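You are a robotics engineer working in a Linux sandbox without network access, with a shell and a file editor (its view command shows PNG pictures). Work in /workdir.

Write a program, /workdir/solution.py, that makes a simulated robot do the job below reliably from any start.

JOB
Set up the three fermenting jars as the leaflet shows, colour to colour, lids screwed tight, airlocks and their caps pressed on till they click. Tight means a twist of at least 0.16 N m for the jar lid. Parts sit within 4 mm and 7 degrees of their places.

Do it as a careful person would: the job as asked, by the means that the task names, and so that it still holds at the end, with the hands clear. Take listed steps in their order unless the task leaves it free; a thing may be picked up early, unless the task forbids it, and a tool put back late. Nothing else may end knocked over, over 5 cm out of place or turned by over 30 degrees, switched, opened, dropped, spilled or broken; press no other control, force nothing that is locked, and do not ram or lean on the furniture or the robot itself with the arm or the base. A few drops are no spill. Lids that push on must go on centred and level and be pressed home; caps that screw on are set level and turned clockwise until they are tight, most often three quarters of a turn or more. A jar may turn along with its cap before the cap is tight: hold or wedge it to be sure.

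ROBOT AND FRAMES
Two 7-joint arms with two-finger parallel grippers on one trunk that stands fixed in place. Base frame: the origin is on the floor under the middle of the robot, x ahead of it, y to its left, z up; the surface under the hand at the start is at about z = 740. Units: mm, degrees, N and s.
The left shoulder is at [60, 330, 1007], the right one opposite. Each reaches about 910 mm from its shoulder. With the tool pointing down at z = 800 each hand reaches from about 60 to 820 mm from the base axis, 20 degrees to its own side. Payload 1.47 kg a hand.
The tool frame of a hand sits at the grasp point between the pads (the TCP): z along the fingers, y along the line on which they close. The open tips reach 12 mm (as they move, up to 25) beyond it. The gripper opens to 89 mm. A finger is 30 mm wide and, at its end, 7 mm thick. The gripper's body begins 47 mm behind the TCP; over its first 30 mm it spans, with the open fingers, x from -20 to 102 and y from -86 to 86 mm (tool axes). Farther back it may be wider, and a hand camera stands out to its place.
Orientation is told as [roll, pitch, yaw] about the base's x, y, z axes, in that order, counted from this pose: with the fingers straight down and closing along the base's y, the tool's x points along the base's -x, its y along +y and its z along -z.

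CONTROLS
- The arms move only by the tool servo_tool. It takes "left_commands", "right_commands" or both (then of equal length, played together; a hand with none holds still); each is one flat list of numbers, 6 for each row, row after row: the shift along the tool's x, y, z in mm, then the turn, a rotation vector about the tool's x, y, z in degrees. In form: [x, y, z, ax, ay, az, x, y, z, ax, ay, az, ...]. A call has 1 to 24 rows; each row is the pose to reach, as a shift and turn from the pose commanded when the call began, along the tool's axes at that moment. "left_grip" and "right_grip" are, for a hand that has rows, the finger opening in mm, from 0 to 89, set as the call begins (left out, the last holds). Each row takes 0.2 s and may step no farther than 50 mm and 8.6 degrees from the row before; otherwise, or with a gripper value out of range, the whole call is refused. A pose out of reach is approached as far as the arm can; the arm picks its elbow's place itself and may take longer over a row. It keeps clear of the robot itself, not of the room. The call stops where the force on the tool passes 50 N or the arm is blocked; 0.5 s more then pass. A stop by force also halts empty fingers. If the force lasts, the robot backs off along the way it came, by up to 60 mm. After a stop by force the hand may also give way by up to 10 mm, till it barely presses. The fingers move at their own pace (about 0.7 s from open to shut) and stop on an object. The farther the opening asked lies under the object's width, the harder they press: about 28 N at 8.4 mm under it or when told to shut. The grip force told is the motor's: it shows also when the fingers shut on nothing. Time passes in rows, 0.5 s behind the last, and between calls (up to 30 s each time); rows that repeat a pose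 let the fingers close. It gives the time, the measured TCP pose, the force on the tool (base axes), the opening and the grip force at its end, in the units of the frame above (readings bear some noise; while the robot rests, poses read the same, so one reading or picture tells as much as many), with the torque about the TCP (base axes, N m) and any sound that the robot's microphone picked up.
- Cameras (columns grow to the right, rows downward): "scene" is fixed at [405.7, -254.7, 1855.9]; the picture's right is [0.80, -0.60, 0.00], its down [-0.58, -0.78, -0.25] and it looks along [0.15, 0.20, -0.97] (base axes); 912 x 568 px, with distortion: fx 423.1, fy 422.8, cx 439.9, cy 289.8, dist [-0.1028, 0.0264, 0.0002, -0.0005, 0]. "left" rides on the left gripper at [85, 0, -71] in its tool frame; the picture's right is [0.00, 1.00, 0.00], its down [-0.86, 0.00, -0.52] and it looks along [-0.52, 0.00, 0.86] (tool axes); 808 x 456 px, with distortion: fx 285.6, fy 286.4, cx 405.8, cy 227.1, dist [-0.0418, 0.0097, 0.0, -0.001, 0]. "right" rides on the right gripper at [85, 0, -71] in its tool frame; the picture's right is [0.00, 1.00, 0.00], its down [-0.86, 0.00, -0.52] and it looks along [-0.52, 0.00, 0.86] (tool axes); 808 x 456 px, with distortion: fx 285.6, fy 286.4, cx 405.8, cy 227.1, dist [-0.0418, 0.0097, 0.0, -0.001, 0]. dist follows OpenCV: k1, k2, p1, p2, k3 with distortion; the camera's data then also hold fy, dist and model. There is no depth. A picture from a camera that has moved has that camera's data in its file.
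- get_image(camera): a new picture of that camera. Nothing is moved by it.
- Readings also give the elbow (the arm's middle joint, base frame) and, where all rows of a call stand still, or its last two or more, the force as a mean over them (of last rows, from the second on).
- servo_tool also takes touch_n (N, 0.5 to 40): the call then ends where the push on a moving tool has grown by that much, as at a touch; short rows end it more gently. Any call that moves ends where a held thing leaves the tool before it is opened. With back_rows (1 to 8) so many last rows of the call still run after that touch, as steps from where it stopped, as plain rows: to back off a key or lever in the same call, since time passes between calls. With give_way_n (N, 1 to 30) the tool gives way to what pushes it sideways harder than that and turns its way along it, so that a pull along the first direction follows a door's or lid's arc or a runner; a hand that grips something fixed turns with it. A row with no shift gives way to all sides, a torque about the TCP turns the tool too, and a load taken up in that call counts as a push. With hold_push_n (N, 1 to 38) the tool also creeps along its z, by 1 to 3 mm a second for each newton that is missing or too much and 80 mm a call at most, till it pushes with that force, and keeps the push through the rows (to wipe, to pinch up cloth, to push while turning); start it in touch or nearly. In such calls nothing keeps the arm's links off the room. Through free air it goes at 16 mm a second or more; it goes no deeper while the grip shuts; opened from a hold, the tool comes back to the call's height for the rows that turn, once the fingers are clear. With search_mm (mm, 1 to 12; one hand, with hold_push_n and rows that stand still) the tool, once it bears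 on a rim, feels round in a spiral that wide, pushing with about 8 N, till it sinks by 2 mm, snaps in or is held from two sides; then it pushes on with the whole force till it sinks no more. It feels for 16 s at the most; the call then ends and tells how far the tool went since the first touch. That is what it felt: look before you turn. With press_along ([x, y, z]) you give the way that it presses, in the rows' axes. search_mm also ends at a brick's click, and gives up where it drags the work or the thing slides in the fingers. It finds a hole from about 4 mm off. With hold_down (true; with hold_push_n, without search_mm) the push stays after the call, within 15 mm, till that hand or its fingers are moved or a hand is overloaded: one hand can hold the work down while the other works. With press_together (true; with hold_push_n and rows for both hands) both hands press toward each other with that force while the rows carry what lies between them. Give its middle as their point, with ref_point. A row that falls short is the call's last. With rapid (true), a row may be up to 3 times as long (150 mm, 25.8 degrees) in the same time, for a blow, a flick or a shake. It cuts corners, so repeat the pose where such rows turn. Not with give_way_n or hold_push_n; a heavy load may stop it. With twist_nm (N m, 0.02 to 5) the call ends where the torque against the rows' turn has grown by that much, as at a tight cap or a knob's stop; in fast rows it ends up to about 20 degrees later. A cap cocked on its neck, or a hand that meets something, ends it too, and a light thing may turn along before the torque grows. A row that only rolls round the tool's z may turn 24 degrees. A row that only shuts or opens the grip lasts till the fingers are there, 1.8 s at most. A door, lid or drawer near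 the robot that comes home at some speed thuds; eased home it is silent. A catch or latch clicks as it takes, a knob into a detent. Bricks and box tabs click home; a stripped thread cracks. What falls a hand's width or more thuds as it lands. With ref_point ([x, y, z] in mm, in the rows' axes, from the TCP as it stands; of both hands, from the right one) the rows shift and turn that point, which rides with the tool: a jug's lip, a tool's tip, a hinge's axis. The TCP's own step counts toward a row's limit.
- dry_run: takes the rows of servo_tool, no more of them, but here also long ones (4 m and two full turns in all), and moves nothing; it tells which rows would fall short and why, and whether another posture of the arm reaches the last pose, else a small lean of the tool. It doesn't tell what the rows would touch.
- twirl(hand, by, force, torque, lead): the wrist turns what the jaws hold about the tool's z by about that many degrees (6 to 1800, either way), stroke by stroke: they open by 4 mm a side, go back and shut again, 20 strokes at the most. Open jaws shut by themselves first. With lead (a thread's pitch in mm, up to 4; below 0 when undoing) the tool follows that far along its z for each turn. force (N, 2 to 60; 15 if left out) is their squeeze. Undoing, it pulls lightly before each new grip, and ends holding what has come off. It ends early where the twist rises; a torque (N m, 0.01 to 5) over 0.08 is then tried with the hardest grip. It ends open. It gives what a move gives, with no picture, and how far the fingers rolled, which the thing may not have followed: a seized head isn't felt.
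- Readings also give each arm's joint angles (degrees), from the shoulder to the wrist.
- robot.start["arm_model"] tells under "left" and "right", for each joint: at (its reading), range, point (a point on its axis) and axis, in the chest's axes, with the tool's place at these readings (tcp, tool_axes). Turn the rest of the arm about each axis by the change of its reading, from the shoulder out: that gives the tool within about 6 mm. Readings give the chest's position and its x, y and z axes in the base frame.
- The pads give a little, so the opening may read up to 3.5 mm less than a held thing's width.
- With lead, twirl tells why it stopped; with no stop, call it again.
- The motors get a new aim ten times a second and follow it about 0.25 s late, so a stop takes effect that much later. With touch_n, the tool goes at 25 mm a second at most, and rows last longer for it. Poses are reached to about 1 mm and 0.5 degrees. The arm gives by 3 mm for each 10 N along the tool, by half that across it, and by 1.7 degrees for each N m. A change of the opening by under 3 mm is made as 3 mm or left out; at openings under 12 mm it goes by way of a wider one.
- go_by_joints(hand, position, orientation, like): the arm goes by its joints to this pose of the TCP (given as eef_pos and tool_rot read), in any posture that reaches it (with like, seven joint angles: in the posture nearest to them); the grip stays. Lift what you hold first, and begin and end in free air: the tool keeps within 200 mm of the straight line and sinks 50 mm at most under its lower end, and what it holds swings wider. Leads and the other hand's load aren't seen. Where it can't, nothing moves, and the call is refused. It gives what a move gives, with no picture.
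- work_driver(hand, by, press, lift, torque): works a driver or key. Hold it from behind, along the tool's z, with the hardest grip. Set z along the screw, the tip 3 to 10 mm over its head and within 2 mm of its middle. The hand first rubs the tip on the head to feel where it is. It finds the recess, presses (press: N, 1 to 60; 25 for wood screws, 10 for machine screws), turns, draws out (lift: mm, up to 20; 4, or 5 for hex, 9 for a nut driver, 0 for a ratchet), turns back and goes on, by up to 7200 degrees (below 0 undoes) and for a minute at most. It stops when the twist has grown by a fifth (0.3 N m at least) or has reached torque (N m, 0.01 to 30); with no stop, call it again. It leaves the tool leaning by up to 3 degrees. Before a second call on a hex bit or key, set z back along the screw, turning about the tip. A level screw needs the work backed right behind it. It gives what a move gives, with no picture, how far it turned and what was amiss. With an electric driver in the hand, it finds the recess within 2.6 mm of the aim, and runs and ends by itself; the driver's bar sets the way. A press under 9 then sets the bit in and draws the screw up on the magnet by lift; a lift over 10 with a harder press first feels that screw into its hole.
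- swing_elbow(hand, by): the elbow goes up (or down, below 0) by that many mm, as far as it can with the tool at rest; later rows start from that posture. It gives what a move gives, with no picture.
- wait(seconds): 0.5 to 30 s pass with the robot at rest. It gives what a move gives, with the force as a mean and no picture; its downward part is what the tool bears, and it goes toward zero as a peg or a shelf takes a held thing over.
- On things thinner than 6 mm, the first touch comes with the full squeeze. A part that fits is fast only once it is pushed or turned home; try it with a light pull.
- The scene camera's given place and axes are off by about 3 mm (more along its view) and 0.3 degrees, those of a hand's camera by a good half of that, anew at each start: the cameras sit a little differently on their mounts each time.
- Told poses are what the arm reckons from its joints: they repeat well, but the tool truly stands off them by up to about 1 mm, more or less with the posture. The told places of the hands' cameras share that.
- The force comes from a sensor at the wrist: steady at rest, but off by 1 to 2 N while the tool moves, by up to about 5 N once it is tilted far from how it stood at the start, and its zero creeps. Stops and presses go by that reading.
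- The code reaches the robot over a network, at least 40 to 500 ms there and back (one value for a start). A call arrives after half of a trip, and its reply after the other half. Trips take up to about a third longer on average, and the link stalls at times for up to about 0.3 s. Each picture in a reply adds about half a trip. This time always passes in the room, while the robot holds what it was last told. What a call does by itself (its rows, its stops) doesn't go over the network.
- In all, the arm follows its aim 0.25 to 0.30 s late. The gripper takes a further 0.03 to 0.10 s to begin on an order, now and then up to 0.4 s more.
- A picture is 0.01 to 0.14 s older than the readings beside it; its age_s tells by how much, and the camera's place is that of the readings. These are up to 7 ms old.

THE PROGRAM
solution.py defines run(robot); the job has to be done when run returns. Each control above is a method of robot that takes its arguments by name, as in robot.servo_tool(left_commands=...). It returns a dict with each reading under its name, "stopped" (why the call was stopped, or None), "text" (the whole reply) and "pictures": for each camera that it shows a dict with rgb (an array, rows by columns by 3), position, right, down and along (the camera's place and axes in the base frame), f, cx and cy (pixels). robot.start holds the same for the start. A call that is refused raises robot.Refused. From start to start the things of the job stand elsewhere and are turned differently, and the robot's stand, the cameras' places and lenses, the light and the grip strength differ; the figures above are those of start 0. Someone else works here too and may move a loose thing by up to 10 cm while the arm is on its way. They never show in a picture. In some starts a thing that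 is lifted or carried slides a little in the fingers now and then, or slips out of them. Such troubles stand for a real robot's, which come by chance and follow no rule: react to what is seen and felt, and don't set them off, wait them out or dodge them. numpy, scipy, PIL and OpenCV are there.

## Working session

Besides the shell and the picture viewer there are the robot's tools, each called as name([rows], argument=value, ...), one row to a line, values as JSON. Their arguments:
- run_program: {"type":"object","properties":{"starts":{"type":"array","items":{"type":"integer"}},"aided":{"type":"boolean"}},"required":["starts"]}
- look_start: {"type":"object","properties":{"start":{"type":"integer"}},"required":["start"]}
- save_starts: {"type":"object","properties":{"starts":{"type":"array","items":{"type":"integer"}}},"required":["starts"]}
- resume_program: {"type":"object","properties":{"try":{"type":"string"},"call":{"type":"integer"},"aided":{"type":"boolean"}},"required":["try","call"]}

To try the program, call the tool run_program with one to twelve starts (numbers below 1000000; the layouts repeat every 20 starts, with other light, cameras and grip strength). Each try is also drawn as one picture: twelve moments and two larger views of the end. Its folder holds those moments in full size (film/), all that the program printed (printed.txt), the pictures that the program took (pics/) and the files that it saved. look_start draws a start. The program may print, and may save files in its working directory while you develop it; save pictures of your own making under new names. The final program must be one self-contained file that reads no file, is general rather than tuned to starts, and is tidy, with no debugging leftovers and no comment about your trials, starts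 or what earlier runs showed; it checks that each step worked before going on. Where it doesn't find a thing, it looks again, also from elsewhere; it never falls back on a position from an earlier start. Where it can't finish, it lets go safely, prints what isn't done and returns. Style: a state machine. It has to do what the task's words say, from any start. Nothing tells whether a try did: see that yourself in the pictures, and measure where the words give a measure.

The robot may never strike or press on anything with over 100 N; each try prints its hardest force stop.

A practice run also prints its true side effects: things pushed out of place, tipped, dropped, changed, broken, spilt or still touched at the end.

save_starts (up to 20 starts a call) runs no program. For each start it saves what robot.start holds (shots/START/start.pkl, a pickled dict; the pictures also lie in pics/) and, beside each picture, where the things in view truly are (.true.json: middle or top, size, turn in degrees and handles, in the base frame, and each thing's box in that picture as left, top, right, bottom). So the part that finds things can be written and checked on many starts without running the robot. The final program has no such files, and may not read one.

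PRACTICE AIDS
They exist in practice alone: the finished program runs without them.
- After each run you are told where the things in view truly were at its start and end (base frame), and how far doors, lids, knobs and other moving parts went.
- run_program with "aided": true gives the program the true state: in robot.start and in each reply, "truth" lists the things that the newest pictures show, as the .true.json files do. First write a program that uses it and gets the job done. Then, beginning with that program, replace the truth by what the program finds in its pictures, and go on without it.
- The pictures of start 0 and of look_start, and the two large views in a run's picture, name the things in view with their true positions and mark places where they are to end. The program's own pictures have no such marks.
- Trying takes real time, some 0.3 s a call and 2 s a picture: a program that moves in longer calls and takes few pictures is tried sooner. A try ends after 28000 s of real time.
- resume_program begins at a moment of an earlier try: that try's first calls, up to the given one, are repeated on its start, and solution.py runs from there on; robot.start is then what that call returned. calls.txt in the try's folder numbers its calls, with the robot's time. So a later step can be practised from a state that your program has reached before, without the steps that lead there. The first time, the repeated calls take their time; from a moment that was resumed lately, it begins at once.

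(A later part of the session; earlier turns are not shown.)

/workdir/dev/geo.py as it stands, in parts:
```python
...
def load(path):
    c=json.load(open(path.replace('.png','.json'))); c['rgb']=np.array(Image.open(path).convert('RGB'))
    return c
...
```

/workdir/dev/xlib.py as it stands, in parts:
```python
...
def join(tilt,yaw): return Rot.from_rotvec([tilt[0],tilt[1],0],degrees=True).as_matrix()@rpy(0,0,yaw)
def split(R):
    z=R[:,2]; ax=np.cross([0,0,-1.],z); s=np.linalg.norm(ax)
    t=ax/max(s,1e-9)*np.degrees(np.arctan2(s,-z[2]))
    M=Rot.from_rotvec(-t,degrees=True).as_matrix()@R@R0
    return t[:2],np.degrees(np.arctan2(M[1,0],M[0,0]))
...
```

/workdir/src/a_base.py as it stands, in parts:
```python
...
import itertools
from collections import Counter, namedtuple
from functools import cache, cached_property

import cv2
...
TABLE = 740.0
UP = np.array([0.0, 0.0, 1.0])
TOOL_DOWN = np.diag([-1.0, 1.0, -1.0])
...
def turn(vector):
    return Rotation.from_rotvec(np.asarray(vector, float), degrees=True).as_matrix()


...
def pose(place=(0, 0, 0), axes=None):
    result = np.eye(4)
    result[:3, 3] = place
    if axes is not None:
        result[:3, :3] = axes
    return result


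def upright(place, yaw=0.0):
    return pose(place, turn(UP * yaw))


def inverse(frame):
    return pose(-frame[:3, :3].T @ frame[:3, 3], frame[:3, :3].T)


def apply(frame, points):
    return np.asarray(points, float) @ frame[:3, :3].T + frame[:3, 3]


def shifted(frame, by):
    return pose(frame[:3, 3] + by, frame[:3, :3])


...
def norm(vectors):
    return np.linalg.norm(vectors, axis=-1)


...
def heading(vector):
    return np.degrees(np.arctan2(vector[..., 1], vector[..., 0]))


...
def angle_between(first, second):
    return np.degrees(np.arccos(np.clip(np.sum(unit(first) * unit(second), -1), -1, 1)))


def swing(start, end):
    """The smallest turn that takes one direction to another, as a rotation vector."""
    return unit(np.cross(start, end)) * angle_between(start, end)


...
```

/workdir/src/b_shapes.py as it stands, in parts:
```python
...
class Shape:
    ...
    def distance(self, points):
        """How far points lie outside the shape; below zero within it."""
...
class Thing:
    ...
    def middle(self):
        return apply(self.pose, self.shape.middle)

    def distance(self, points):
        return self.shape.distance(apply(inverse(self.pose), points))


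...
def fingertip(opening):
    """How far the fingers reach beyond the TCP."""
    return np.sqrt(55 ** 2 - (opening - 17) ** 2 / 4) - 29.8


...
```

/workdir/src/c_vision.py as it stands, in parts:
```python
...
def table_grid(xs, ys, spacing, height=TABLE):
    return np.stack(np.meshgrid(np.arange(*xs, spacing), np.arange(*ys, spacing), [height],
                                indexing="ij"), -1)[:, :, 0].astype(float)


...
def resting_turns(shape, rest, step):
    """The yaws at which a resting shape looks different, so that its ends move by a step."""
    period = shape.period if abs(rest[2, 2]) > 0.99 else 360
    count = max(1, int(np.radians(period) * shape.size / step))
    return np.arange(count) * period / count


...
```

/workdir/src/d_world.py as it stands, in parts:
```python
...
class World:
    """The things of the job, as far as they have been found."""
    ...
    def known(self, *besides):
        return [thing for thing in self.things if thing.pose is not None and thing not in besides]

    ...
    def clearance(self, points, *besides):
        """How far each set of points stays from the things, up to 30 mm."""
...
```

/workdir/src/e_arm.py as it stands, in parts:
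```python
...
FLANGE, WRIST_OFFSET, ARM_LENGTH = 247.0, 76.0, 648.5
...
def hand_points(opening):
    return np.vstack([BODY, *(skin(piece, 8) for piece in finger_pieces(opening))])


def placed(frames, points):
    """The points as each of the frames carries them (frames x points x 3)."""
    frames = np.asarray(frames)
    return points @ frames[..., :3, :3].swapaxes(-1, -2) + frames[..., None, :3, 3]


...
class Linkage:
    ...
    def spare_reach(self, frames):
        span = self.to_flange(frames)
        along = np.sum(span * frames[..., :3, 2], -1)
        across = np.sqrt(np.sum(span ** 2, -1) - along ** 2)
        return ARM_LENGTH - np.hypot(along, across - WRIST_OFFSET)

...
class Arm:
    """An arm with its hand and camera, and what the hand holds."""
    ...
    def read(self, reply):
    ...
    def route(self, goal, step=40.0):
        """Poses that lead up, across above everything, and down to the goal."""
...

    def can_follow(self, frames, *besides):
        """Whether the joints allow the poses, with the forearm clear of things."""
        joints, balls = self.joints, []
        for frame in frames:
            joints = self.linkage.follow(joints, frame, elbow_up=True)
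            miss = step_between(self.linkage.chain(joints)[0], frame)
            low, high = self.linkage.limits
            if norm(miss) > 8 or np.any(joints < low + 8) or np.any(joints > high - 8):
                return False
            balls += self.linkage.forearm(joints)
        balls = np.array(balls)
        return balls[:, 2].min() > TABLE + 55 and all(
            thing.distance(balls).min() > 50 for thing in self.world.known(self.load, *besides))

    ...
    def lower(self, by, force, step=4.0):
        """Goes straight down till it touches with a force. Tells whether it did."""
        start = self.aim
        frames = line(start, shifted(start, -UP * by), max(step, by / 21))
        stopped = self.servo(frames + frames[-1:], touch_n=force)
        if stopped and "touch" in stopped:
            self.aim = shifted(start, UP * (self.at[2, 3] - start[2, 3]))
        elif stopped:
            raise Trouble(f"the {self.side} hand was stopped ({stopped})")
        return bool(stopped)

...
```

View /workdir/start0/pics/000_scene.png

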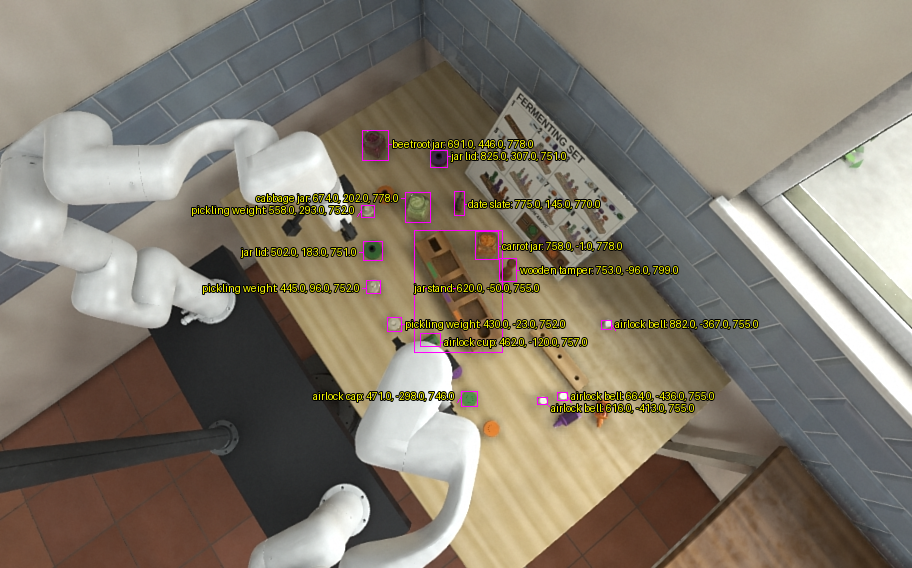

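```bash
cd /workdir; ls /tmp/w*.pkl; python3 - <<'E'
import json
for t in json.load(open('shots/0/pics/000_scene.true.json'))['things']: print({k:v for k,v in t.items() if k!='box'})
import glob
for s in range(20):
    T=json.load(open(f'shots/{s}/pics/000_scene.true.json'))['things']
    print(s,len(T),[ (t['centre'],t.get('turn')) for t in T if t['name']=='jar stand'])
E
grep -n -i "twirl\|rolled" runs/00[67]*/printed.txt | cut -c1-600; ls runs/006_start0
```

```text
/tmp/w0.pkl
/tmp/w1.pkl
/tmp/w2.pkl
/tmp/w3.pkl
/tmp/w4.pkl
/tmp/w5.pkl
/tmp/w6.pkl
/tmp/w7.pkl
/tmp/w8.pkl
/tmp/w9.pkl
{'name': 'jar stand', 'centre': [620.0, -50.0, 755.0], 'size': [336.0, 90.0, 30.0], 'yaw': -99.0, 'tilt': 0, 'foot_top_z': [740.0, 770.0]}
{'name': 'cabbage jar', 'centre': [674.0, 202.0, 778.0], 'size': [56.0, 56.0, 76.0], 'yaw': 33.0, 'tilt': 0, 'foot_top_z': [740.0, 816.0]}
{'name': 'pickling weight', 'centre': [445.0, 96.0, 752.0], 'size': [36.0, 36.0, 25.0], 'yaw': 11.0, 'tilt': 0, 'foot_top_z': [740.0, 765.0]}
{'name': 'airlock bell', 'centre': [882.0, -367.0, 755.0], 'size': [19.0, 19.0, 31.0], 'yaw': -69.0, 'tilt': 0, 'foot_top_z': [740.0, 771.0]}
{'name': 'beetroot jar', 'centre': [691.0, 446.0, 778.0], 'size': [56.0, 56.0, 76.0], 'yaw': -64.0, 'tilt': 0, 'foot_top_z': [740.0, 816.0]}
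{'name': 'pickling weight', 'centre': [430.0, -23.0, 752.0], 'size': [36.0, 36.0, 25.0], 'yaw': 109.0, 'tilt': 0, 'foot_top_z': [740.0, 765.0]}
{'name': 'airlock bell', 'centre': [616.0, -413.0, 755.0], 'size': [19.0, 19.0, 31.0], 'yaw': -128.0, 'tilt': 0, 'foot_top_z': [740.0, 771.0]}
{'name': 'carrot jar', 'centre': [758.0, -1.0, 778.0], 'size': [56.0, 56.0, 76.0], 'yaw': -42.0, 'tilt': 0, 'foot_top_z': [740.0, 816.0]}
{'name': 'pickling weight', 'centre': [558.0, 293.0, 752.0], 'size': [36.0, 36.0, 25.0], 'yaw': -50.0, 'tilt': 0, 'foot_top_z': [740.0, 765.0]}
{'name': 'airlock bell', 'centre': [664.0, -436.0, 755.0], 'size': [19.0, 19.0, 31.0], 'yaw': 3.0, 'tilt': 0, 'foot_top_z': [740.0, 771.0]}
{'name': 'wooden tamper', 'centre': [753.0, -96.0, 799.0], 'size': [30.0, 30.0, 117.0], 'yaw': -30.0, 'tilt': 0, 'foot_top_z': [740.0, 857.0]}
{'name': 'date slate', 'centre': [775.0, 145.0, 770.0], 'size': [46.0, 20.0, 60.0], 'yaw': 38.0, 'tilt': 0, 'foot_top_z': [740.0, 800.0]}
{'name': 'jar lid', 'centre': [502.0, 183.0, 751.0], 'size': [52.0, 52.0, 23.0], 'yaw': -68.0, 'tilt': 0, 'foot_top_z': [740.0, 763.0]}
{'name': 'airlock cup', 'centre': [462.0, -120.0, 757.0], 'size': [34.0, 34.0, 72.0], 'yaw': 176.0, 'tilt': 90, 'foot_top_z': [740.0, 774.0]}
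{'name': 'airlock cap', 'centre': [471.0, -298.0, 746.0], 'size': [40.0, 40.0, 12.0], 'yaw': 0.0, 'tilt': 0, 'foot_top_z': [740.0, 752.0]}
{'name': 'jar lid', 'centre': [825.0, 307.0, 751.0], 'size': [52.0, 52.0, 23.0], 'yaw': 68.0, 'tilt': 0, 'foot_top_z': [740.0, 763.0]}
0 16 [([620.0, -50.0, 755.0], None)]
1 16 [([590.0, -100.0, 755.0], None)]
2 16 [([581.0, -142.0, 755.0], None)]
3 16 [([595.0, 102.0, 755.0], None)]
4 16 [([521.0, 27.0, 755.0], None)]
5 16 [([579.0, -193.0, 755.0], None)]
6 16 [([475.0, -140.0, 755.0], None)]
7 16 [([507.0, -60.0, 755.0], None)]
8 16 [([533.0, -67.0, 755.0], None)]
9 16 [([468.0, -25.0, 755.0], None)]
10 16 [([598.0, 2.0, 755.0], None)]
11 16 [([499.0, -185.0, 755.0], None)]
12 16 [([486.0, -72.0, 755.0], None)]
13 16 [([517.0, -60.0, 755.0], None)]
14 16 [([590.0, 0.0, 755.0], None)]
15 16 [([590.0, -88.0, 755.0], None)]
16 16 [([578.0, -25.0, 755.0], None)]
17 16 [([599.0, -79.0, 755.0], None)]
18 16 [([569.0, 68.0, 755.0], None)]
19 16 [([645.0, 65.0, 755.0], None)]
runs/006_start0/printed.txt:37:108 twirl l [637.0, 25.2, 840.8] [-0.1, -0.5, 49.1] F [-0.4, 0.3, -0.9] M [-0.03, -0.07, -0.02] o 63.5 0.1 j [21, 43, 8, 75, -7, 61, -98] ['fingers rolled: 400.0', 'strokes: 5', 'stopped: the twist at the wrist rose to the torque asked for']
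calls.txt
film
film.png
pics
printed.txt
solution.py
x_jar_done.pkl
x_jar_gripped.pkl
x_jar_held.pkl
x_jar_in.pkl
x_jar_over.pkl
x_jar_pre.pkl
x_lid_done.pkl
x_lid_gripped.pkl
x_lid_held.pkl
x_lid_in.pkl
x_lid_over.pkl
x_lid_pre.pkl
x_lid_tw.pkl
x_weight_done.pkl
x_weight_gripped.pkl
x_weight_held.pkl
x_weight_in.pkl
x_weight_over.pkl
x_weight_pre.pkl
```

```bash
cd /workdir; cut -c1-330 runs/006_start0/printed.txt | tail -40; echo; cut -c1-330 runs/008_start0/printed.txt | tail -45; python3 - <<'E'
import pickle
d=pickle.load(open('shots/0/start.pkl','rb'))
print(d['arm_model']['left']['range'], d.keys())
E
```

```text
5 move r [349.5, -480.2, 1000.4] [0.2, 0.2, -150.0] F [0.2, 0.0, 0.0] M [0.0, 0.02, 0.0] o 88.7 0.0 j [22, -40, -39, 137, -24, 76, -33] 
9 move l [674.4, 201.6, 929.8] [0.2, 0.0, 122.8] F [-0.1, 0.2, -0.3] M [-0.03, -0.01, 0.0] o 78.0 0.0 j [30, 36, -27, 76, 16, 71, -54] 
10 move l [673.2, 202.6, 859.5] [-0.2, 0.1, 123.3] F [0.0, -0.1, -0.6] M [0.01, 0.01, 0.0] o 78.0 0.1 j [30, 38, -25, 83, 18, 61, -55] 
12 move l [674.6, 202.0, 799.8] [0.0, -0.1, 122.8] F [-0.2, 0.1, -0.6] M [-0.02, -0.03, 0.0] o 78.0 0.1 j [29, 43, -23, 85, 19, 54, -56] 
14 grip l [674.6, 201.8, 799.9] [0.0, -0.1, 122.8] F [-0.9, -0.4, -0.3] M [0.0, -0.02, 0.01] o 56.0 26.8 j [29, 43, -23, 85, 19, 54, -56] 
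16 move l [673.5, 202.3, 930.1] [-0.1, 0.0, 123.3] F [0.0, 0.1, -2.8] M [-0.03, -0.01, -0.01] o 56.0 26.4 j [30, 35, -26, 77, 15, 70, -53] 
18 move l [636.3, 24.6, 930.4] [0.2, 0.3, 80.7] F [-0.3, 0.2, -3.0] M [-0.03, -0.06, -0.02] o 56.0 27.3 j [37, 40, -16, 67, 11, 74, -76] 
20 move l [636.1, 24.7, 837.1] [0.0, -0.2, 81.3] F [0.0, 0.2, -3.2] M [-0.03, 0.0, -0.01] o 56.0 26.9 j [39, 44, -16, 75, 13, 61, -77] 
21 move l [636.6, 24.5, 837.6] [0.0, -0.2, 80.8] F [0.0, -0.1, -2.9] M [0.01, 0.0, -0.01] o 56.0 27.2 j [39, 44, -16, 75, 12, 61, -78] 
22 move l [636.6, 24.5, 837.5] [0.0, -0.2, 80.8] F [0.2, 0.0, -2.9] M [0.0, 0.02, -0.01] o 56.0 26.6 j [39, 44, -16, 75, 12, 61, -78] 
25 MISS [637.  24. 802.] l [636.7, 24.1, 811.9] [0.0, -0.2, 80.8] F [-0.3, 0.4, -2.1] M [-0.04, -0.02, -0.02] o 56.0 27.0 j [38, 46, -15, 76, 13, 58, -78] ["stopped in row 12 (left hand): the force on the tool changed by as much as was asked; the commanded pose now lies on the row's line, as far along as the tool got"]
27 grip l [636.6, 24.1, 811.9] [-0.4, 0.0, 80.8] F [0.1, 0.2, -0.3] M [-0.03, 0.01, -0.01] o 71.6 0.0 j [38, 46, -15, 77, 13, 58, -78] 
28 move l [636.9, 24.4, 871.6] [-0.4, 0.0, 80.8] F [0.1, -0.1, -0.7] M [0.01, 0.01, -0.02] o 71.6 0.0 j [38, 42, -15, 74, 11, 65, -77] 
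30 move l [636.5, 24.6, 930.3] [-0.1, 0.4, 81.2] F [0.1, 0.0, -0.6] M [0.0, 0.02, -0.01] o 71.6 0.1 j [37, 39, -15, 67, 10, 73, -76] 
32 move l [444.6, 96.2, 929.6] [-0.3, 0.0, 129.7] F [-0.1, 0.1, -0.7] M [-0.01, -0.01, -0.01] o 35.7 0.0 j [52, -1, -20, 124, 0, 56, -18] 
34 move l [445.0, 96.4, 841.1] [0.3, -0.2, 130.3] F [-0.1, -0.1, -0.2] M [0.01, -0.02, 0.0] o 35.7 0.0 j [50, 7, -19, 130, 4, 42, -21] 
36 move l [445.0, 95.9, 781.5] [-0.3, -0.1, 129.8] F [-0.2, 0.1, -0.4] M [0.0, -0.04, -0.01] o 35.7 0.1 j [53, 16, -21, 132, 10, 32, -26] 
37 grip l [445.0, 95.8, 781.6] [-0.3, -0.1, 129.8] F [-0.2, 0.0, -0.2] M [0.01, -0.04, -0.01] o 13.9 25.4 j [53, 16, -21, 132, 10, 32, -26] 
39 move l [445.3, 96.6, 930.4] [-0.1, 0.1, 130.0] F [0.1, 0.2, -0.8] M [-0.02, 0.01, -0.01] o 13.9 26.0 j [54, -1, -22, 124, 0, 56, -18] 
42 move l [636.4, 24.8, 930.0] [0.1, 0.2, 81.1] F [-0.4, 0.0, -0.8] M [0.0, -0.06, 0.0] o 13.9 26.2 j [38, 40, -17, 67, 11, 74, -76] 
43 move l [636.1, 24.6, 878.4] [0.1, 0.2, 81.1] F [-0.2, 0.0, -0.7] M [0.0, -0.03, -0.01] o 13.9 26.1 j [38, 42, -16, 72, 12, 66, -77] 
44 move l [635.9, 24.5, 879.5] [-0.1, -0.3, 81.1] F [-0.1, 0.4, -1.1] M [-0.05, -0.02, -0.02] o 13.9 25.6 j [38, 42, -16, 72, 11, 66, -76] 
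45 move l [637.2, 23.9, 879.5] [0.1, 0.2, 80.6] F [0.0, 0.4, -0.9] M [-0.06, -0.01, -0.01] o 13.9 25.8 j [38, 42, -16, 72, 11, 67, -77] 
49 MISS [637.  24. 834.] l [637.3, 24.5, 849.8] [0.2, 0.2, 80.6] F [-0.4, 0.0, -0.9] M [-0.03, -0.07, 0.0] o 13.9 25.0 j [39, 44, -17, 74, 13, 63, -78] ["stopped in row 12 (left hand): the force on the tool changed by as much as was asked; the commanded pose now lies on the row's line, as far along as the tool got"]
50 move l [637.0, 24.3, 852.0] [0.1, 0.2, 80.6] F [0.0, 0.1, -0.6] M [0.0, 0.0, -0.01] o 13.9 25.9 j [39, 44, -17, 74, 13, 63, -78] 
51 grip l [637.1, 24.3, 852.6] [0.1, 0.2, 80.6] F [0.4, -0.3, 1.1] M [-0.03, -0.01, -0.03] o 22.3 0.1 j [39, 43, -17, 74, 13, 63, -78] 
53 move l [636.5, 24.4, 901.6] [0.1, 0.2, 80.6] F [-0.2, 0.2, -0.4] M [-0.01, -0.03, -0.02] o 22.3 0.0 j [38, 41, -17, 70, 12, 70, -77] 
54 move l [636.4, 24.1, 930.2] [0.1, 0.2, 80.6] F [-0.2, 0.3, -0.5] M [-0.03, -0.04, -0.01] o 22.3 0.0 j [38, 40, -17, 66, 11, 74, -77] 
56 move l [501.1, 183.0, 929.6] [-0.2, -0.1, 130.1] F [-0.1, 0.2, -0.4] M [-0.01, -0.03, -0.02] o 73.7 0.1 j [46, 1, -27, 121, 0, 56, -31] 
58 move l [502.5, 182.9, 824.9] [-0.2, -0.1, 130.1] F [-0.2, -0.2, -0.7] M [0.04, -0.03, -0.02] o 73.7 0.0 j [43, 12, -25, 128, 8, 40, -37] 
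60 move l [501.9, 181.8, 764.9] [0.2, 0.0, 130.1] F [0.0, 0.1, -0.5] M [-0.01, -0.01, -0.02] o 73.7 0.0 j [43, 21, -24, 129, 16, 32, -43] 
62 grip l [501.9, 181.8, 765.0] [0.3, 0.0, 130.1] F [-0.2, -0.1, -0.2] M [0.0, -0.02, -0.02] o 50.8 23.6 j [43, 21, -24, 129, 16, 32, -43] 
64 move l [501.8, 183.9, 929.8] [0.2, 0.3, 130.1] F [-0.2, 0.1, -0.7] M [-0.01, -0.04, -0.02] o 50.8 23.8 j [46, 1, -28, 121, 1, 56, -32] 
66 move l [635.1, 23.7, 929.6] [-0.2, -0.1, 80.9] F [-0.3, 0.0, -0.9] M [0.01, -0.06, -0.01] o 50.8 23.8 j [39, 40, -17, 67, 11, 73, -76] 
68 move l [636.3, 24.2, 862.9] [0.1, -0.1, 80.9] F [-0.6, 0.4, -0.6] M [-0.05, -0.09, -0.01] o 50.8 23.5 j [38, 43, -15, 73, 11, 64, -77] 
70 MISS [636.  24. 828.] l [636.4, 24.1, 846.0] [0.2, -0.1, 80.9] F [-0.1, 0.0, -0.2] M [-0.04, 0.01, -0.01] o 50.8 24.2 j [38, 44, -15, 74, 12, 63, -77] ["stopped in row 8 (left hand): the force on the tool changed by as much as was asked; the commanded pose now lies on the row's line, as far along as the tool got"]
108 twirl l [637.0, 25.2, 840.8] [-0.1, -0.5, 49.1] F [-0.4, 0.3, -0.9] M [-0.03, -0.07, -0.02] o 63.5 0.1 j [21, 43, 8, 75, -7, 61, -98] ['fingers rolled: 400.0', 'strokes: 5', 'stopped: the twist at the wrist rose to the torque asked for']
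110 move l [636.2, 24.7, 891.2] [-0.1, -0.5, 49.1] F [-0.2, 0.5, -0.4] M [-0.06, -0.04, 0.0] o 63.5 0.1 j [21, 40, 9, 72, -7, 67, -99] 
111 move l [636.4, 24.9, 929.8] [-0.1, -0.5, 49.1] F [-0.2, 0.5, -0.5] M [-0.05, -0.03, -0.01] o 63.5 0.1 j [21, 39, 9, 67, -6, 73, -99] 

158 rows r [623.4, 25.9, 892.2] [0.0, -45.2, -8.9] F [-2.7, -0.5, 12.2] M [-0.34, 0.38, -0.19] o 33.9 28.3 j [84, 42, -54, 107, -11, 16, -113] 
160 rows r [623.9, 26.5, 891.8] [0.1, -45.5, -9.1] F [-4.6, -2.5, 20.6] M [-0.45, 0.42, -0.21] o 33.9 28.2 j [84, 42, -54, 107, -11, 16, -112] 
162 rows r [625.2, 26.6, 890.4] [0.6, -46.1, -9.5] F [-6.1, -3.0, 28.0] M [-0.48, -0.02, -0.29] o 33.9 28.0 j [84, 43, -54, 107, -12, 15, -112] ['heard: snap']
164 rows r [625.8, 26.7, 890.3] [0.8, -46.8, -9.8] F [-8.5, -4.0, 37.0] M [-0.65, 0.03, -0.32] o 33.9 27.8 j [85, 43, -55, 107, -12, 14, -111] 
166 grip r [626.1, 26.6, 890.5] [0.7, -46.9, -9.7] F [0.8, 1.7, 1.7] M [-0.16, 0.31, -0.16] o 49.9 0.1 j [85, 43, -55, 107, -12, 14, -110] 
168 MISS [584.  33. 933.] r [582.6, 32.8, 907.3] [-0.1, -45.2, -8.7] F [0.8, 1.6, 1.8] M [-0.15, 0.31, -0.15] o 49.9 0.0 j [94, 37, -59, 113, -15, 18, -108] 
172 move r [635.9, 24.0, 1000.8] [0.0, 0.0, -98.9] F [-0.1, 0.7, 0.5] M [-0.1, -0.02, 0.01] o 49.9 0.1 j [42, 56, -38, 30, 31, 97, -57] 
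173 move r [636.8, 24.7, 959.8] [-0.2, 20.0, -99.3] F [-0.8, 0.7, 0.5] M [-0.13, -0.11, -0.05] o 49.9 0.1 j [53, 39, -40, 75, 45, 68, -74] 
175 move r [636.1, 24.5, 959.9] [0.0, 0.2, -99.0] F [-0.3, 0.2, 0.3] M [-0.03, -0.05, 0.0] o 49.9 0.0 j [49, 52, -41, 47, 32, 87, -61] 
178 MISS [ 616. -413.  960.] r [615.6, -413.7, 961.9] [0.0, 0.1, -119.9] F [-0.3, 0.4, 0.4] M [-0.06, -0.05, 0.0] o 41.2 0.1 j [38, 29, -59, 93, 26, 71, -86] 
180 move r [615.3, -412.9, 847.9] [0.1, -0.3, -119.9] F [-0.5, 0.3, 0.4] M [-0.05, -0.07, 0.0] o 41.2 0.0 j [35, 37, -53, 102, 34, 58, -90] 
182 move r [616.7, -413.5, 788.3] [0.1, 0.1, -120.4] F [-0.1, 0.6, 0.5] M [-0.09, -0.01, 0.01] o 41.2 0.1 j [32, 43, -48, 103, 40, 52, -93] 
183 grip r [616.7, -413.5, 788.4] [0.1, 0.1, -120.4] F [-0.2, 0.7, 0.3] M [-0.1, -0.04, 0.01] o 18.8 26.9 j [32, 43, -48, 103, 40, 52, -93] 
185 move r [616.0, -412.8, 960.3] [-0.1, 0.0, -119.9] F [-0.1, 0.2, 0.1] M [-0.03, -0.01, 0.0] o 18.8 27.0 j [38, 29, -59, 93, 26, 72, -86] 
189 move r [636.0, 24.6, 958.9] [0.0, 0.2, -99.1] F [-0.3, 0.1, 0.1] M [-0.02, -0.05, 0.01] o 18.8 26.6 j [49, 52, -41, 47, 31, 87, -60] 
190 move r [636.6, 24.8, 953.2] [-0.2, -0.3, -99.1] F [-0.1, 0.3, 0.2] M [-0.05, -0.01, 0.01] o 18.8 27.2 j [48, 53, -40, 47, 31, 87, -60] 
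191 move r [635.7, 24.1, 953.1] [0.4, -0.1, -98.6] F [0.1, 0.5, 0.1] M [-0.07, 0.01, 0.01] o 18.8 26.9 j [50, 52, -41, 50, 31, 86, -61] 
192 move r [636.4, 24.4, 953.2] [0.0, 0.1, -99.1] F [-0.6, 0.6, 0.3] M [-0.08, -0.09, 0.0] o 18.8 27.1 j [49, 52, -40, 48, 31, 86, -61] 
195 MISS [636.  24. 913.] r [636.5, 24.8, 926.3] [0.0, 0.1, -99.1] F [0.0, 0.5, 1.1] M [-0.09, 0.0, 0.01] o 18.8 27.3 j [51, 52, -40, 54, 31, 82, -62] ["stopped in row 11 (right hand): the force on the tool changed by as much as was asked; the commanded pose now lies on the row's line, as far along as the tool got"]
197 move r [636.4, 24.8, 927.3] [0.0, 0.2, -99.1] F [-0.2, 0.5, 0.3] M [-0.07, -0.03, 0.01] o 18.8 27.8 j [50, 52, -40, 54, 31, 82, -61] 
198 grip r [636.4, 24.8, 927.3] [0.0, 0.2, -99.1] F [-0.2, 0.3, 0.4] M [-0.05, -0.03, 0.01] o 26.1 0.1 j [50, 52, -40, 54, 31, 82, -61] 
199 move r [636.2, 24.5, 957.8] [0.0, 0.1, -99.1] F [-0.3, 0.5, -0.1] M [-0.08, -0.05, 0.0] o 26.1 0.0 j [48, 52, -39, 48, 30, 87, -60] 
201 move r [636.5, 24.2, 959.5] [0.1, 19.7, -99.0] F [-0.5, 0.3, 0.1] M [-0.05, -0.07, -0.03] o 26.1 0.1 j [51, 37, -35, 75, 41, 66, -73] 
203 move r [636.2, 24.7, 960.3] [-0.2, 0.3, -99.1] F [-0.1, 0.5, -0.1] M [-0.07, -0.02, 0.01] o 26.1 0.0 j [47, 52, -37, 47, 29, 87, -60] 
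206 move r [471.1, -298.2, 960.4] [0.1, 0.0, -130.1] F [-0.1, -0.1, 0.3] M [0.01, -0.01, 0.01] o 62.1 0.0 j [68, -21, -58, 128, -20, 64, -29] 
208 move r [470.6, -297.8, 826.1] [-0.2, 0.1, -129.6] F [-0.1, 0.0, 0.3] M [-0.01, -0.02, 0.0] o 62.1 0.0 j [76, 8, -71, 139, 13, 38, -56] 
209 move r [471.6, -297.9, 766.9] [0.2, 0.0, -130.1] F [-0.2, 0.2, 0.5] M [-0.03, -0.04, 0.01] o 62.1 0.0 j [60, 20, -53, 139, 32, 31, -69] 
211 grip r [471.5, -298.0, 766.8] [0.2, 0.0, -130.1] F [0.1, 0.4, 0.5] M [-0.06, 0.01, 0.0] o 39.1 22.7 j [60, 20, -53, 139, 32, 31, -69] 
213 move r [471.6, -298.4, 960.4] [0.0, -0.1, -130.1] F [-0.2, 0.7, 0.0] M [-0.11, -0.04, 0.0] o 39.1 23.7 j [70, -21, -59, 128, -20, 64, -28] 
216 move r [636.2, 25.1, 958.8] [0.0, -0.3, -99.2] F [-0.3, 0.0, 0.4] M [0.01, -0.05, 0.0] o 39.1 23.4 j [48, 53, -41, 46, 31, 88, -60] 
218 move r [635.9, 24.3, 936.8] [-0.2, 0.3, -98.7] F [-0.6, 0.3, -0.1] M [-0.04, -0.09, 0.0] o 39.1 23.8 j [50, 52, -40, 52, 31, 84, -62] 
219 move r [636.7, 25.2, 936.9] [0.2, 0.1, -99.2] F [-0.6, -0.2, -0.3] M [0.03, -0.09, 0.0] o 39.1 23.3 j [50, 52, -41, 52, 31, 83, -61] 
220 move r [636.5, 24.2, 936.7] [0.0, -0.3, -98.7] F [-0.3, 0.5, 0.0] M [-0.08, -0.06, 0.0] o 39.1 23.1 j [50, 52, -41, 51, 31, 84, -61] 
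222 MISS [636.  24. 907.] r [636.4, 24.1, 927.5] [0.0, -0.3, -98.7] F [-0.4, 0.4, 0.6] M [-0.03, -0.1, 0.0] o 39.1 23.7 j [51, 53, -43, 53, 33, 83, -62] ["stopped in row 5 (right hand): the force on the tool changed by as much as was asked; the commanded pose now lies on the row's line, as far along as the tool got"]
224 rows r [637.2, 24.4, 919.7] [0.4, -0.1, -98.6] F [-1.1, 0.6, 11.6] M [-0.14, -0.06, 0.01] o 39.1 23.9 j [52, 53, -43, 55, 33, 81, -63] 
226 rows r [638.0, 25.4, 917.9] [0.8, 0.3, -98.6] F [-1.5, -0.3, 18.1] M [-0.06, -0.02, 0.0] o 39.1 23.4 j [52, 53, -43, 56, 33, 80, -63] 
228 rows r [638.1, 25.7, 905.6] [0.8, 0.3, -98.6] F [-2.1, -0.1, 21.5] M [-0.01, -0.01, -0.03] o 39.1 23.4 j [53, 53, -42, 57, 33, 78, -63] ['heard: snap']
230 rows r [638.8, 26.0, 881.9] [0.8, 0.5, -98.6] F [-5.6, -0.7, 25.7] M [-0.19, -0.09, -0.04] o 38.3 26.4 j [53, 54, -41, 60, 34, 75, -64] 
232 grip r [638.5, 26.0, 881.8] [0.8, 0.5, -98.7] F [0.0, 0.4, 0.3] M [-0.06, 0.0, 0.01] o 56.0 0.1 j [53, 54, -41, 60, 33, 75, -64] 
233 MISS [638.  26. 922.] r [636.8, 23.5, 902.9] [-0.1, -0.2, -98.7] F [-0.5, 0.3, 0.1] M [-0.06, -0.07, 0.0] o 56.0 0.0 j [52, 53, -41, 57, 32, 79, -63] 
[[-175.0, 175.0], [-116.0, 118.0], [-175.0, 175.0], [-3.0, 181.0], [-175.0, 175.0], [-95.0, 178.0], [-175.0, 175.0]] dict_keys(['stopped', 'text', 'clock', 'left_eef_pos', 'left_tool_rot', 'left_wrist_force', 'left_moment', 'left_opening', 'left_finger_force', 'left_joint angles', 'left_elbow', 'right_eef_pos', 'right_tool_rot', 'right_wrist_force', 'right_moment', 'right_opening', 'right_finger_force', 'right_joint angles', 'right_elbow', 'chest position', 'chest axes', 'pictures', 'arm_model'])
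```

```bash
cd /workdir; cat > src/f_plan.py <<'E'


# ---------------------------------------------------------------- grips and plans

TILTS = (0, 15, -15, 30, -30, 45, -45, 55)
HOVER = 65.0
RELAY_COST = 3.0


def grips(width, height, tilts=TILTS, depth=0.0, aside=10.0):
    """Poses of the tool in a part's frame, with the fingers shut to a width across its axis.

    The axis meets the pads at the given height and depth from their tips. With no depth, that is
    the height of the fingers' lowest corner, and tilted fingers reach aside of the axis.
    """
    frames = []
    for tilt in tilts:
        axes, off = turn((0, tilt, 0)) @ TOOL_DOWN, 0 if depth else aside * np.clip(tilt / 20, -1, 1)
        lift = 0 if depth else (15 - abs(off)) * abs(np.sin(np.radians(tilt)))
        frames.append(pose(UP * (height + lift) - axes @ (-off, 0, fingertip(width) - depth), axes))
    return np.array(frames)


@dataclass(frozen=True, eq=False)
class Fitting:
    """How a part is held and how it goes into its place. Heights count from that place."""

    width: float
    grips: np.ndarray
    entry: float            # where it begins to go in
    seated: float           # below which it is in
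    drop: float = 0.0       # where the fingers meet the rim and let it slide down
    touch: float = 5.0      # the force that tells that it is down
    push: float = 0.0       # the force with which it may be pressed home while it is held
    screws: bool = False
    top: float = 0.0        # where fingers press on it, if it has to click


JAR_FITTING = Fitting(55.4, grips(55.4, 48, depth=12), entry=18, seated=6, touch=6)
WEIGHT_FITTING = Fitting(13.8, grips(13.8, 15.5), entry=28.5, seated=19, drop=16.5, touch=4)
LID_FITTING = Fitting(52, grips(52, 2.5), entry=12.5, seated=9, screws=True)
CUP_FITTING = Fitting(33.6, grips(33.6, 49, (-45, -60, -35, -90, -105, -120, -135), depth=6),
                      entry=9.5, seated=4.5, push=38, top=71.8)
BELL_FITTING = Fitting(18.8, grips(18.8, 22), entry=42, seated=27, drop=23, touch=4)
CAP_FITTING = Fitting(39.4, grips(39.4, 2.5), entry=9, seated=5.5, touch=12, top=11.5)
SLATE_FITTING = Fitting(5.7, grips(5.7, 47, depth=10), entry=20, seated=8)
TAMPER_FITTING = Fitting(24, grips(24, 107, depth=10), entry=20, seated=8)


def nearest_stance(shape, frame, near):
    """A frame, turned about its z to lie nearest to another while the shape looks the same."""
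    axes = (inverse(frame) @ near)[:3, :3]
    yaw = heading((turn(swing(axes[:, 2], UP)) @ axes)[:, 0])
    return frame @ upright(0, round(yaw / shape.period) * shape.period if shape.period else yaw)


# Tool poses (grips x turns of the part), and what each would cost each arm.
Options = namedtuple("Options", "frames costs")
Choice = namedtuple("Choice", "cost arm grip frames")


class Planner:
    """Chooses arms and grips that are within reach and clear of everything."""

    def __init__(self, world, arms):
        self.world, self.arms = world, arms

    def room(self, frames, opening, besides):
        """How far the hand stays from things at each pose; below zero if it meets table or wall."""
        points = placed(frames, hand_points(round(opening)))
        (_, back), (right, left) = self.world.table
        inside = ((points[..., 2].min(1) > TABLE + 1.5) & (points[..., 0].max(1) < back)
                  & (points[..., 1].min(1) > right - 60) & (points[..., 1].max(1) < left + 60))
        room = np.full(len(frames), -1.0)
        if inside.any():
            room[inside] = self.world.clearance(points[inside], *besides)
        return room

    def options(self, part, frame, grips, opening, above, *besides):
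        """The ways to hold a part at a frame, with the hand free to rise from there."""
        turns = np.array([upright(0, yaw) for yaw in range(0, 360, part.shape.period or 15)])
        frames = (frame @ turns)[None] @ grips[:, None]
        raised = upright(UP * above) @ frames
        lean = angle_between(frames[..., :3, 2], -UP)
        costs = []
        for arm in self.arms:
            spare = np.minimum(arm.linkage.spare_reach(frames), arm.linkage.spare_reach(raised))
            twist = np.abs(arm.linkage.twist(frames))
            across = -np.minimum(arm.sign * frames[..., 1, 3],
                                 arm.sign * (frames[..., 1, 3] - FLANGE * frames[..., 1, 2]))
            able = ((spare > 2) & (twist < 152) & (across < 310) & (lean < 62)
                    & (np.abs(frames[..., 2, 1]) < 0.3))
            cost = ((lean / 38) ** 2 + 4 * frames[..., 2, 1] ** 2 + 0.4 * (twist / 150) ** 4
                    + 0.7 * np.exp(-spare.clip(0) / 15) + across.clip(0) / 400)
            costs.append(np.where(able, cost, np.inf))
        costs = np.array(costs)
        able = np.isfinite(costs).any(0)
        if able.any():
            room = self.room(frames[able], opening, (part, *besides))
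            costs[:, able] += np.where(room > 2.5, 3 * np.exp(-room / 5), np.inf)
        return Options(frames, costs)

    def taking(self, part, frame, fitting):
        return self.options(part, frame, fitting.grips, fitting.width + 14, 40)

    def leaving(self, part, frame, fitting, grips, support):
        return self.options(part, shifted(frame, UP * fitting.drop), grips, fitting.width + 8,
                            fitting.entry - fitting.drop + 12, support)

    @staticmethod
    def least_costs(*ends):
        return sum(end.costs.min(2) for end in ends)

    def choose(self, *ends, only=None):
        """The cheapest arm and grip that serve all ends and that the joints allow."""
        for _ in range(25):
            totals = self.least_costs(*ends)
            totals[[only not in (None, arm) for arm in self.arms]] = np.inf
            side, grip = np.unravel_index(totals.argmin(), totals.shape)
            if np.isinf(totals[side, grip]):
                break
            arm, turns = self.arms[side], [end.costs[side, grip].argmin() for end in ends]
            frames = [end.frames[grip, index] for end, index in zip(ends, turns)]
            for end, index, frame in zip(ends, turns, frames):
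                if not arm.reaches(frame):
                    end.costs[side, grip, index] = np.inf
                    break
            else:
                return Choice(totals[side, grip], arm, grip, frames)
        return None

    def free_spots(self, part, count=8):
        """Places in easy reach with the most bare table around them."""
        places = table_grid((380, 661), (-400, 401), 20).reshape(-1, 3)
        free = np.min([thing.distance(places + 8 * UP) for thing in self.world.known(part)], 0)
        spots = []
        while len(spots) < count and free.max() > part.shape.size + 12:
            spots.append(places[free.argmax()])
            free[norm(places - spots[-1]) < 100] = 0
        return spots

    def spot_frames(self, part):
        rest = part.shape.rests[0]
        return [upright(spot, yaw) @ rest for spot in self.free_spots(part)
                for yaw in resting_turns(part.shape, rest, 22)]

    def plan(self, part, fitting, goal, support):
        """The first move on a part's way to its goal, and the spot where it ends if not there."""
        start = self.taking(part, part.pose, fitting)
        end = self.leaving(part, goal, fitting, fitting.grips, support)
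        best, spot = self.choose(start, end), None
        limit = (best.cost if best else np.inf) - RELAY_COST
        if self.least_costs(start).min() + self.least_costs(end).min() < limit:
            stops = [(frame, self.taking(part, frame, fitting)) for frame in self.spot_frames(part)]
            costs = [self.least_costs(start, stop).min() + self.least_costs(stop, end).min()
                     for _, stop in stops]
            for index in np.argsort(costs)[:8]:
                frame, stop = stops[index]
                first = self.choose(start, stop) if costs[index] < limit else None
                second = first and self.choose(stop, end)
                if second and first.cost + second.cost < limit:
                    limit = first.cost + second.cost
                    best, spot = first._replace(cost=limit + RELAY_COST), frame
        return best, spot
E
python3 - <<'E'
import re
p='/workdir/src/a_base.py'; s=open(p).read()
s=s.replace("from collections import Counter, namedtuple\n","from collections import Counter, namedtuple\nfrom dataclasses import dataclass\n")
open(p,'w').write(s)
p='/workdir/src/e_arm.py'; s=open(p).read()
s=s.replace('''    def can_follow(self, frames, *besides):
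        """Whether the joints allow the poses, with the forearm clear of things."""
        joints, balls = self.joints, []
        for frame in frames:
''','''    def reaches(self, goal):
        """Whether the joints allow the way to a pose, with the forearm clear of things."""
        joints, balls = self.joints, []
        for frame in self.route(goal):
''').replace("for thing in self.world.known(self.load, *besides))","for thing in self.world.known(self.load))")
s=s.replace('''        if stopped and "touch" in stopped:''','''        if stopped and "as much as was asked" in stopped:''')
open(p,'w').write(s)
E
cat > dev/plan_test.py <<'E'
exec(open('/workdir/dev/vis.py').read())
for f in ('e_arm','f_plan'): exec(compile(open(f'/workdir/src/{f}.py').read(),f,'exec'))
class R: pass
def build(s):
    r=R(); r.start=pickle.load(open(f'/workdir/shots/{s}/start.pkl','rb')); w=World()
    if s<10:
        for t,p in zip(w.things,pickle.load(open(f'/tmp/w{s}.pkl','rb'))[0]): t.pose=p
    w.table=np.array([(226,1062),(-760,520.)])
    return w,[Arm(r,'left',w),Arm(r,'right',w)]
def test(s):
    w,arms=build(s); pl=Planner(w,arms)
    order=sorted(range(3),key=lambda i:-apply(w.stand.pose,(POCKETS[COLOURS[i]],0,0))[0])
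    steps=[(w.jars,None,12,JAR_FITTING),(w.weights,w.jars,47.5,WEIGHT_FITTING),(w.lids,w.jars,63.5,LID_FITTING),(w.cups,w.lids,13.5,CUP_FITTING),(w.bells,w.cups,30,BELL_FITTING),(w.caps,w.cups,63,CAP_FITTING)]
    T=[(p[i],w.stand if u is None else u[i],(POCKETS[COLOURS[i]] if u is None else 0,0,z),f) for p,u,z,f in steps for i in order]
    T+=[(w.slate,w.stand,(SLOT,0,10),SLATE_FITTING),(w.tamper,w.stand,(HOLE,0,10),TAMPER_FITTING)]
    out=[]
    for part,sup,off,f in T:
        if part.pose is None: out.append('?'+part.name); part.pose=sup.pose@pose(off); continue
        for k in range(3):
            t0=time.time(); goal=sup.pose@pose(off); c,spot=pl.plan(part,f,goal,sup)
            if c is None: out.append(f'!!NONE {part.name} {part.middle.round()}'); break
            out.append(f"{part.name.split()[-1][:4]}{'>' if spot is not None else ''}:{c.arm.side[0]}{angle_between(c.frames[1][:3,2],-UP):.0f}/{c.cost:.1f}"+(f"({time.time()-t0:.0f}s)" if time.time()-t0>2 else ''))
            if spot is None: break
            part.pose=spot
        part.pose=goal
    print(s,' '.join(out),flush=True)
if __name__=='__main__':
    for s in map(int,sys.argv[1:]): test(s)
E
export OMP_NUM_THREADS=1; (time python3 dev/plan_test.py 0 1 2 3 4 > /tmp/a.txt 2>&1 &  python3 dev/plan_test.py 5 6 7 8 9 > /tmp/b.txt 2>&1; wait); cat /tmp/a.txt /tmp/b.txt
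```

```text
0 jar:l0/0.0 jar:l0/0.2 jar:l15/1.1 weig:l0/0.0 weig:l0/0.2 weig:r0/0.0 lid:l0/0.1 lid:l15/0.8 lid:l15/0.8 airl>:l0/6.5 airl:l45/2.9 !!NONE purple airlock [ 635. -485.  757.] airl>:r0/6.6 airl:r45/3.0 bell:r0/0.3 bell:r0/0.0 bell:r30/1.5 cap:r0/0.4 cap:r0/0.2 cap:r0/0.1 slat:l15/1.1 tamp:r15/0.4
1 jar:r0/0.2 jar:l0/0.4 jar:l30/1.4 weig:l15/0.8 weig:l0/0.4 weig:r0/0.1 lid:l15/0.9 lid:r15/0.4 lid:l0/0.2 airl:r60/3.5 airl:r45/3.1 airl:r45/3.3 bell:r15/0.5 bell:r15/0.4 bell:r30/1.3 cap:r0/0.1 cap:r0/0.1 cap:r0/0.1 slat:r15/1.0 tamp:r0/0.1
2 jar:l0/0.2 jar:l0/0.7 jar:r15/0.8 weig:l0/0.2 weig:l45/3.2 weig:r15/0.4 lid:l0/0.5 lid:r15/0.6 lid:r0/0.1 airl:r60/4.3 airl:r45/3.0 !!NONE orange airlock [ 711. -359.  757.] bell:r0/0.1 bell:r0/0.1 bell:r0/0.0 cap:r0/0.1 cap:r30/2.2 cap:r0/0.2 slat:l30/3.0 tamp:r0/0.1
3 jar:l0/0.0 jar:l0/0.0 jar:l15/0.4 weig:l0/0.0 weig:l0/0.0 weig:l0/0.0 lid:l0/0.1 lid:l15/0.4 lid:l0/0.1 airl:r45/3.5 airl>:r0/7.9 airl:l45/2.9 airl>:r0/6.6 airl:r60/3.2 bell:r15/1.0 bell:r45/3.3 bell:r0/0.1 cap:r15/1.1 cap:r15/0.7 cap:r0/0.3 slat:l30/3.9 tamp:r15/0.3
4 ?carrot jar jar:l15/0.3 jar:l0/0.0 weig:l15/0.4 weig:l0/0.0 weig:l0/0.0 lid:l15/0.9 lid:l0/0.1 lid:l0/0.1 airl:r60/3.3 airl:r45/3.1 airl:r45/3.4 bell:r0/0.2 bell:r15/0.6 bell:r15/0.4 cap:r0/0.3 cap:r15/0.6 cap:r0/0.2 slat:l15/1.0 tamp:r0/0.6
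5 jar:r15/0.6 jar:l15/1.0 jar:l30/3.0 weig:r0/0.0 weig:r0/0.3 weig:r0/0.6 lid:l0/0.6 lid:r15/0.5 lid:r0/0.5 airl:r45/3.0 airl>:r0/7.2 airl:r45/3.3 airl:r45/3.1 bell:r0/0.0 bell:r0/0.0 bell:r0/0.7 cap:r0/0.2 cap:r0/0.1 cap:r0/0.2 slat:r15/1.0 tamp:r0/0.1
6 jar:l0/0.6 jar:l0/0.4 jar:r0/0.1 weig:l45/3.4 weig:l30/1.9 weig:r0/0.2 lid:l0/0.8 lid:l0/0.5 lid:l0/0.4 airl:r45/2.9 !!NONE purple airlock [ 745. -301.  757.] airl>:r15/7.5 airl:l45/3.2 bell:r0/0.0 bell:r0/0.0 bell:r0/0.2 cap:r0/0.1 cap:r30/2.4 cap:r0/0.1 !!NONE slate [ 719. -210.  770.] tamp:l15/0.6
7 jar:l0/0.0 jar:l0/0.2 jar:l0/0.6 weig:l0/0.2 weig:l0/0.2 weig:r0/0.0 lid:l0/0.1 lid:l15/0.6 lid:l0/0.5 airl>:r0/7.6 airl:l45/2.9 airl:r45/2.9 airl:l45/3.4 bell:r0/0.1 bell:r0/0.0 bell:r0/0.1 cap:r15/0.6 cap:r0/0.1 cap:r15/0.6 slat:r15/1.5 tamp:r15/0.7
8 jar:r15/0.4 jar:l0/0.2 jar:l0/0.4 weig:l0/0.0 weig:l0/0.2 weig:l0/0.4 lid:l0/0.1 lid:l30/3.0 lid:l0/0.6 airl:r45/3.4 airl:r45/3.1 airl:r60/3.4 bell:r0/0.0 bell:r15/0.3 bell:r0/0.2 cap:r30/1.4 cap:r0/0.1 cap:r15/0.5 slat:l15/0.8 tamp:r0/0.1
9 ?carrot jar jar:l15/0.4 jar:l0/0.1 weig:l0/0.1 weig:l15/0.4 weig:l0/0.1 lid:l0/0.2 lid:l0/0.2 lid:l0/0.2 airl>:r15/7.7 airl:l45/2.9 airl>:r0/7.3 airl:l45/3.0 airl:r45/3.1 bell:r0/0.0 bell:r0/0.0 bell:r0/0.0 cap:r0/0.3 cap:r0/0.1 cap:r0/0.1 slat:r15/0.9 tamp:r15/0.6
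real	0m15.817s
user	0m15.183s
sys	0m0.452s
```

```bash
cd /workdir; cat > /tmp/d.py <<'E'
__name__='x'; exec(open('/workdir/dev/plan_test.py').read())
old=Planner.plan
def plan(self,part,f,goal,sup):
    r=old(self,part,f,goal,sup)
    if r[0] is None:
        a=self.taking(part,part.pose,f); b=self.leaving(part,goal,f,f.grips,sup)
        print(part.name,part.middle,heading(part.pose[:3,2]),'goal',goal[:3,3]); print(a.costs.min(2)); print(b.costs.min(2))
        print([(t.name,round(t.distance(apply(part.pose,part.shape.points)).min(),1)) for t in self.world.known(part) if t.distance(apply(part.pose,part.shape.points)).min()<90])
        for o in (a,b):
          for side in (0,1):
            for g in range(len(f.grips)):
                k=o.costs[side,g].argmin()
                if np.isfinite(o.costs[side,g,k]): print(side,g,self.arms[side].reaches(o.frames[g,k]),end='; ')
          print()
    return r
Planner.plan=plan
for s in (0,2,6): test(s)
E
OMP_NUM_THREADS=1 python3 /tmp/d.py
```

```text
purple airlock [ 634.9  -484.52  757.  ] -6.38265208887699 goal [625.39 -51.15 828.99]
[[inf inf inf inf inf inf inf]
 [inf inf inf inf inf inf inf]]
[[1.81 2.88 1.26  inf  inf  inf  inf]
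 [1.44 2.55 0.89  inf  inf  inf  inf]]
[('rack', np.float64(37.2)), ('orange airlock', np.float64(34.3)), ('bell', np.float64(25.8)), ('bell', np.float64(45.9))]

0 0 True; 0 1 True; 0 2 True; 1 0 True; 1 1 True; 1 2 True; 
0 jar:l0/0.0 jar:l0/0.2 jar:l15/1.1 weig:l0/0.0 weig:l0/0.2 weig:r0/0.0 lid:l0/0.1 lid:l15/0.8 lid:l15/0.8 airl>:l0/6.5 airl:l45/2.9 !!NONE purple airlock [ 635. -485.  757.] airl>:r0/6.6 airl:r45/3.0 bell:r0/0.3 bell:r0/0.0 bell:r30/1.5 cap:r0/0.4 cap:r0/0.2 cap:r0/0.1 slat:l15/1.1 tamp:r15/0.4
orange airlock [ 710.67 -359.06  757.  ] 16.350134023896107 goal [ 584.91 -217.78  828.98]
[[inf inf inf inf inf inf inf]
 [inf inf inf inf inf inf inf]]
[[2.17 3.22 1.65  inf  inf  inf  inf]
 [1.42 2.51 0.87  inf  inf  inf  inf]]
[('stand', np.float64(76.9)), ('rack', np.float64(-0.5))]

0 0 True; 0 1 True; 0 2 True; 1 0 True; 1 1 True; 1 2 True; 
2 jar:l0/0.2 jar:l0/0.7 jar:r15/0.8 weig:l0/0.2 weig:l45/3.2 weig:r15/0.4 lid:l0/0.5 lid:r15/0.6 lid:r0/0.1 airl:r60/4.3 airl:r45/3.0 !!NONE orange airlock [ 711. -359.  757.] bell:r0/0.1 bell:r0/0.1 bell:r0/0.0 cap:r0/0.1 cap:r30/2.2 cap:r0/0.2 slat:l30/3.0 tamp:r0/0.1
purple airlock [ 744.98 -301.07  757.  ] 7.056381802219739 goal [ 473.64 -145.83  829.  ]
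[[inf inf inf inf inf inf inf]
 [inf inf inf inf inf inf inf]]
[[1.86 2.92 1.33  inf  inf  inf  inf]
 [1.45 2.61 0.88  inf  inf  inf  inf]]
[('leaflet', np.float64(74.0)), ('rack', np.float64(39.9)), ('green cap', np.float64(69.5)), ('slate', np.float64(56.0))]

0 0 True; 0 1 True; 0 2 True; 1 0 True; 1 1 True; 1 2 True; 
slate [ 718.9  -209.54  769.8 ] 135.4450915953532 goal [ 604.04 -190.98  749.99]
[[ inf  inf  inf  inf  inf  inf  inf  inf]
 [0.04 0.18 0.31 0.65 0.75 1.43 1.52 2.13]]
[[ inf  inf  inf  inf  inf  inf  inf  inf]
 [ inf  inf 0.44  inf 0.8   inf  inf  inf]]
[('stand', np.float64(75.1))]
1 0 False; 1 1 False; 1 2 True; 1 3 False; 1 4 True; 1 5 False; 1 6 True; 1 7 False; 
1 2 False; 1 4 False; 
6 jar:l0/0.6 jar:l0/0.4 jar:r0/0.1 weig:l45/3.4 weig:l30/1.9 weig:r0/0.2 lid:l0/0.8 lid:l0/0.5 lid:l0/0.4 airl:r45/2.9 !!NONE purple airlock [ 745. -301.  757.] airl>:r15/7.5 airl:l45/3.2 bell:r0/0.0 bell:r0/0.0 bell:r0/0.2 cap:r0/0.1 cap:r30/2.4 cap:r0/0.1 !!NONE slate [ 719. -210.  770.] tamp:l15/0.6
```

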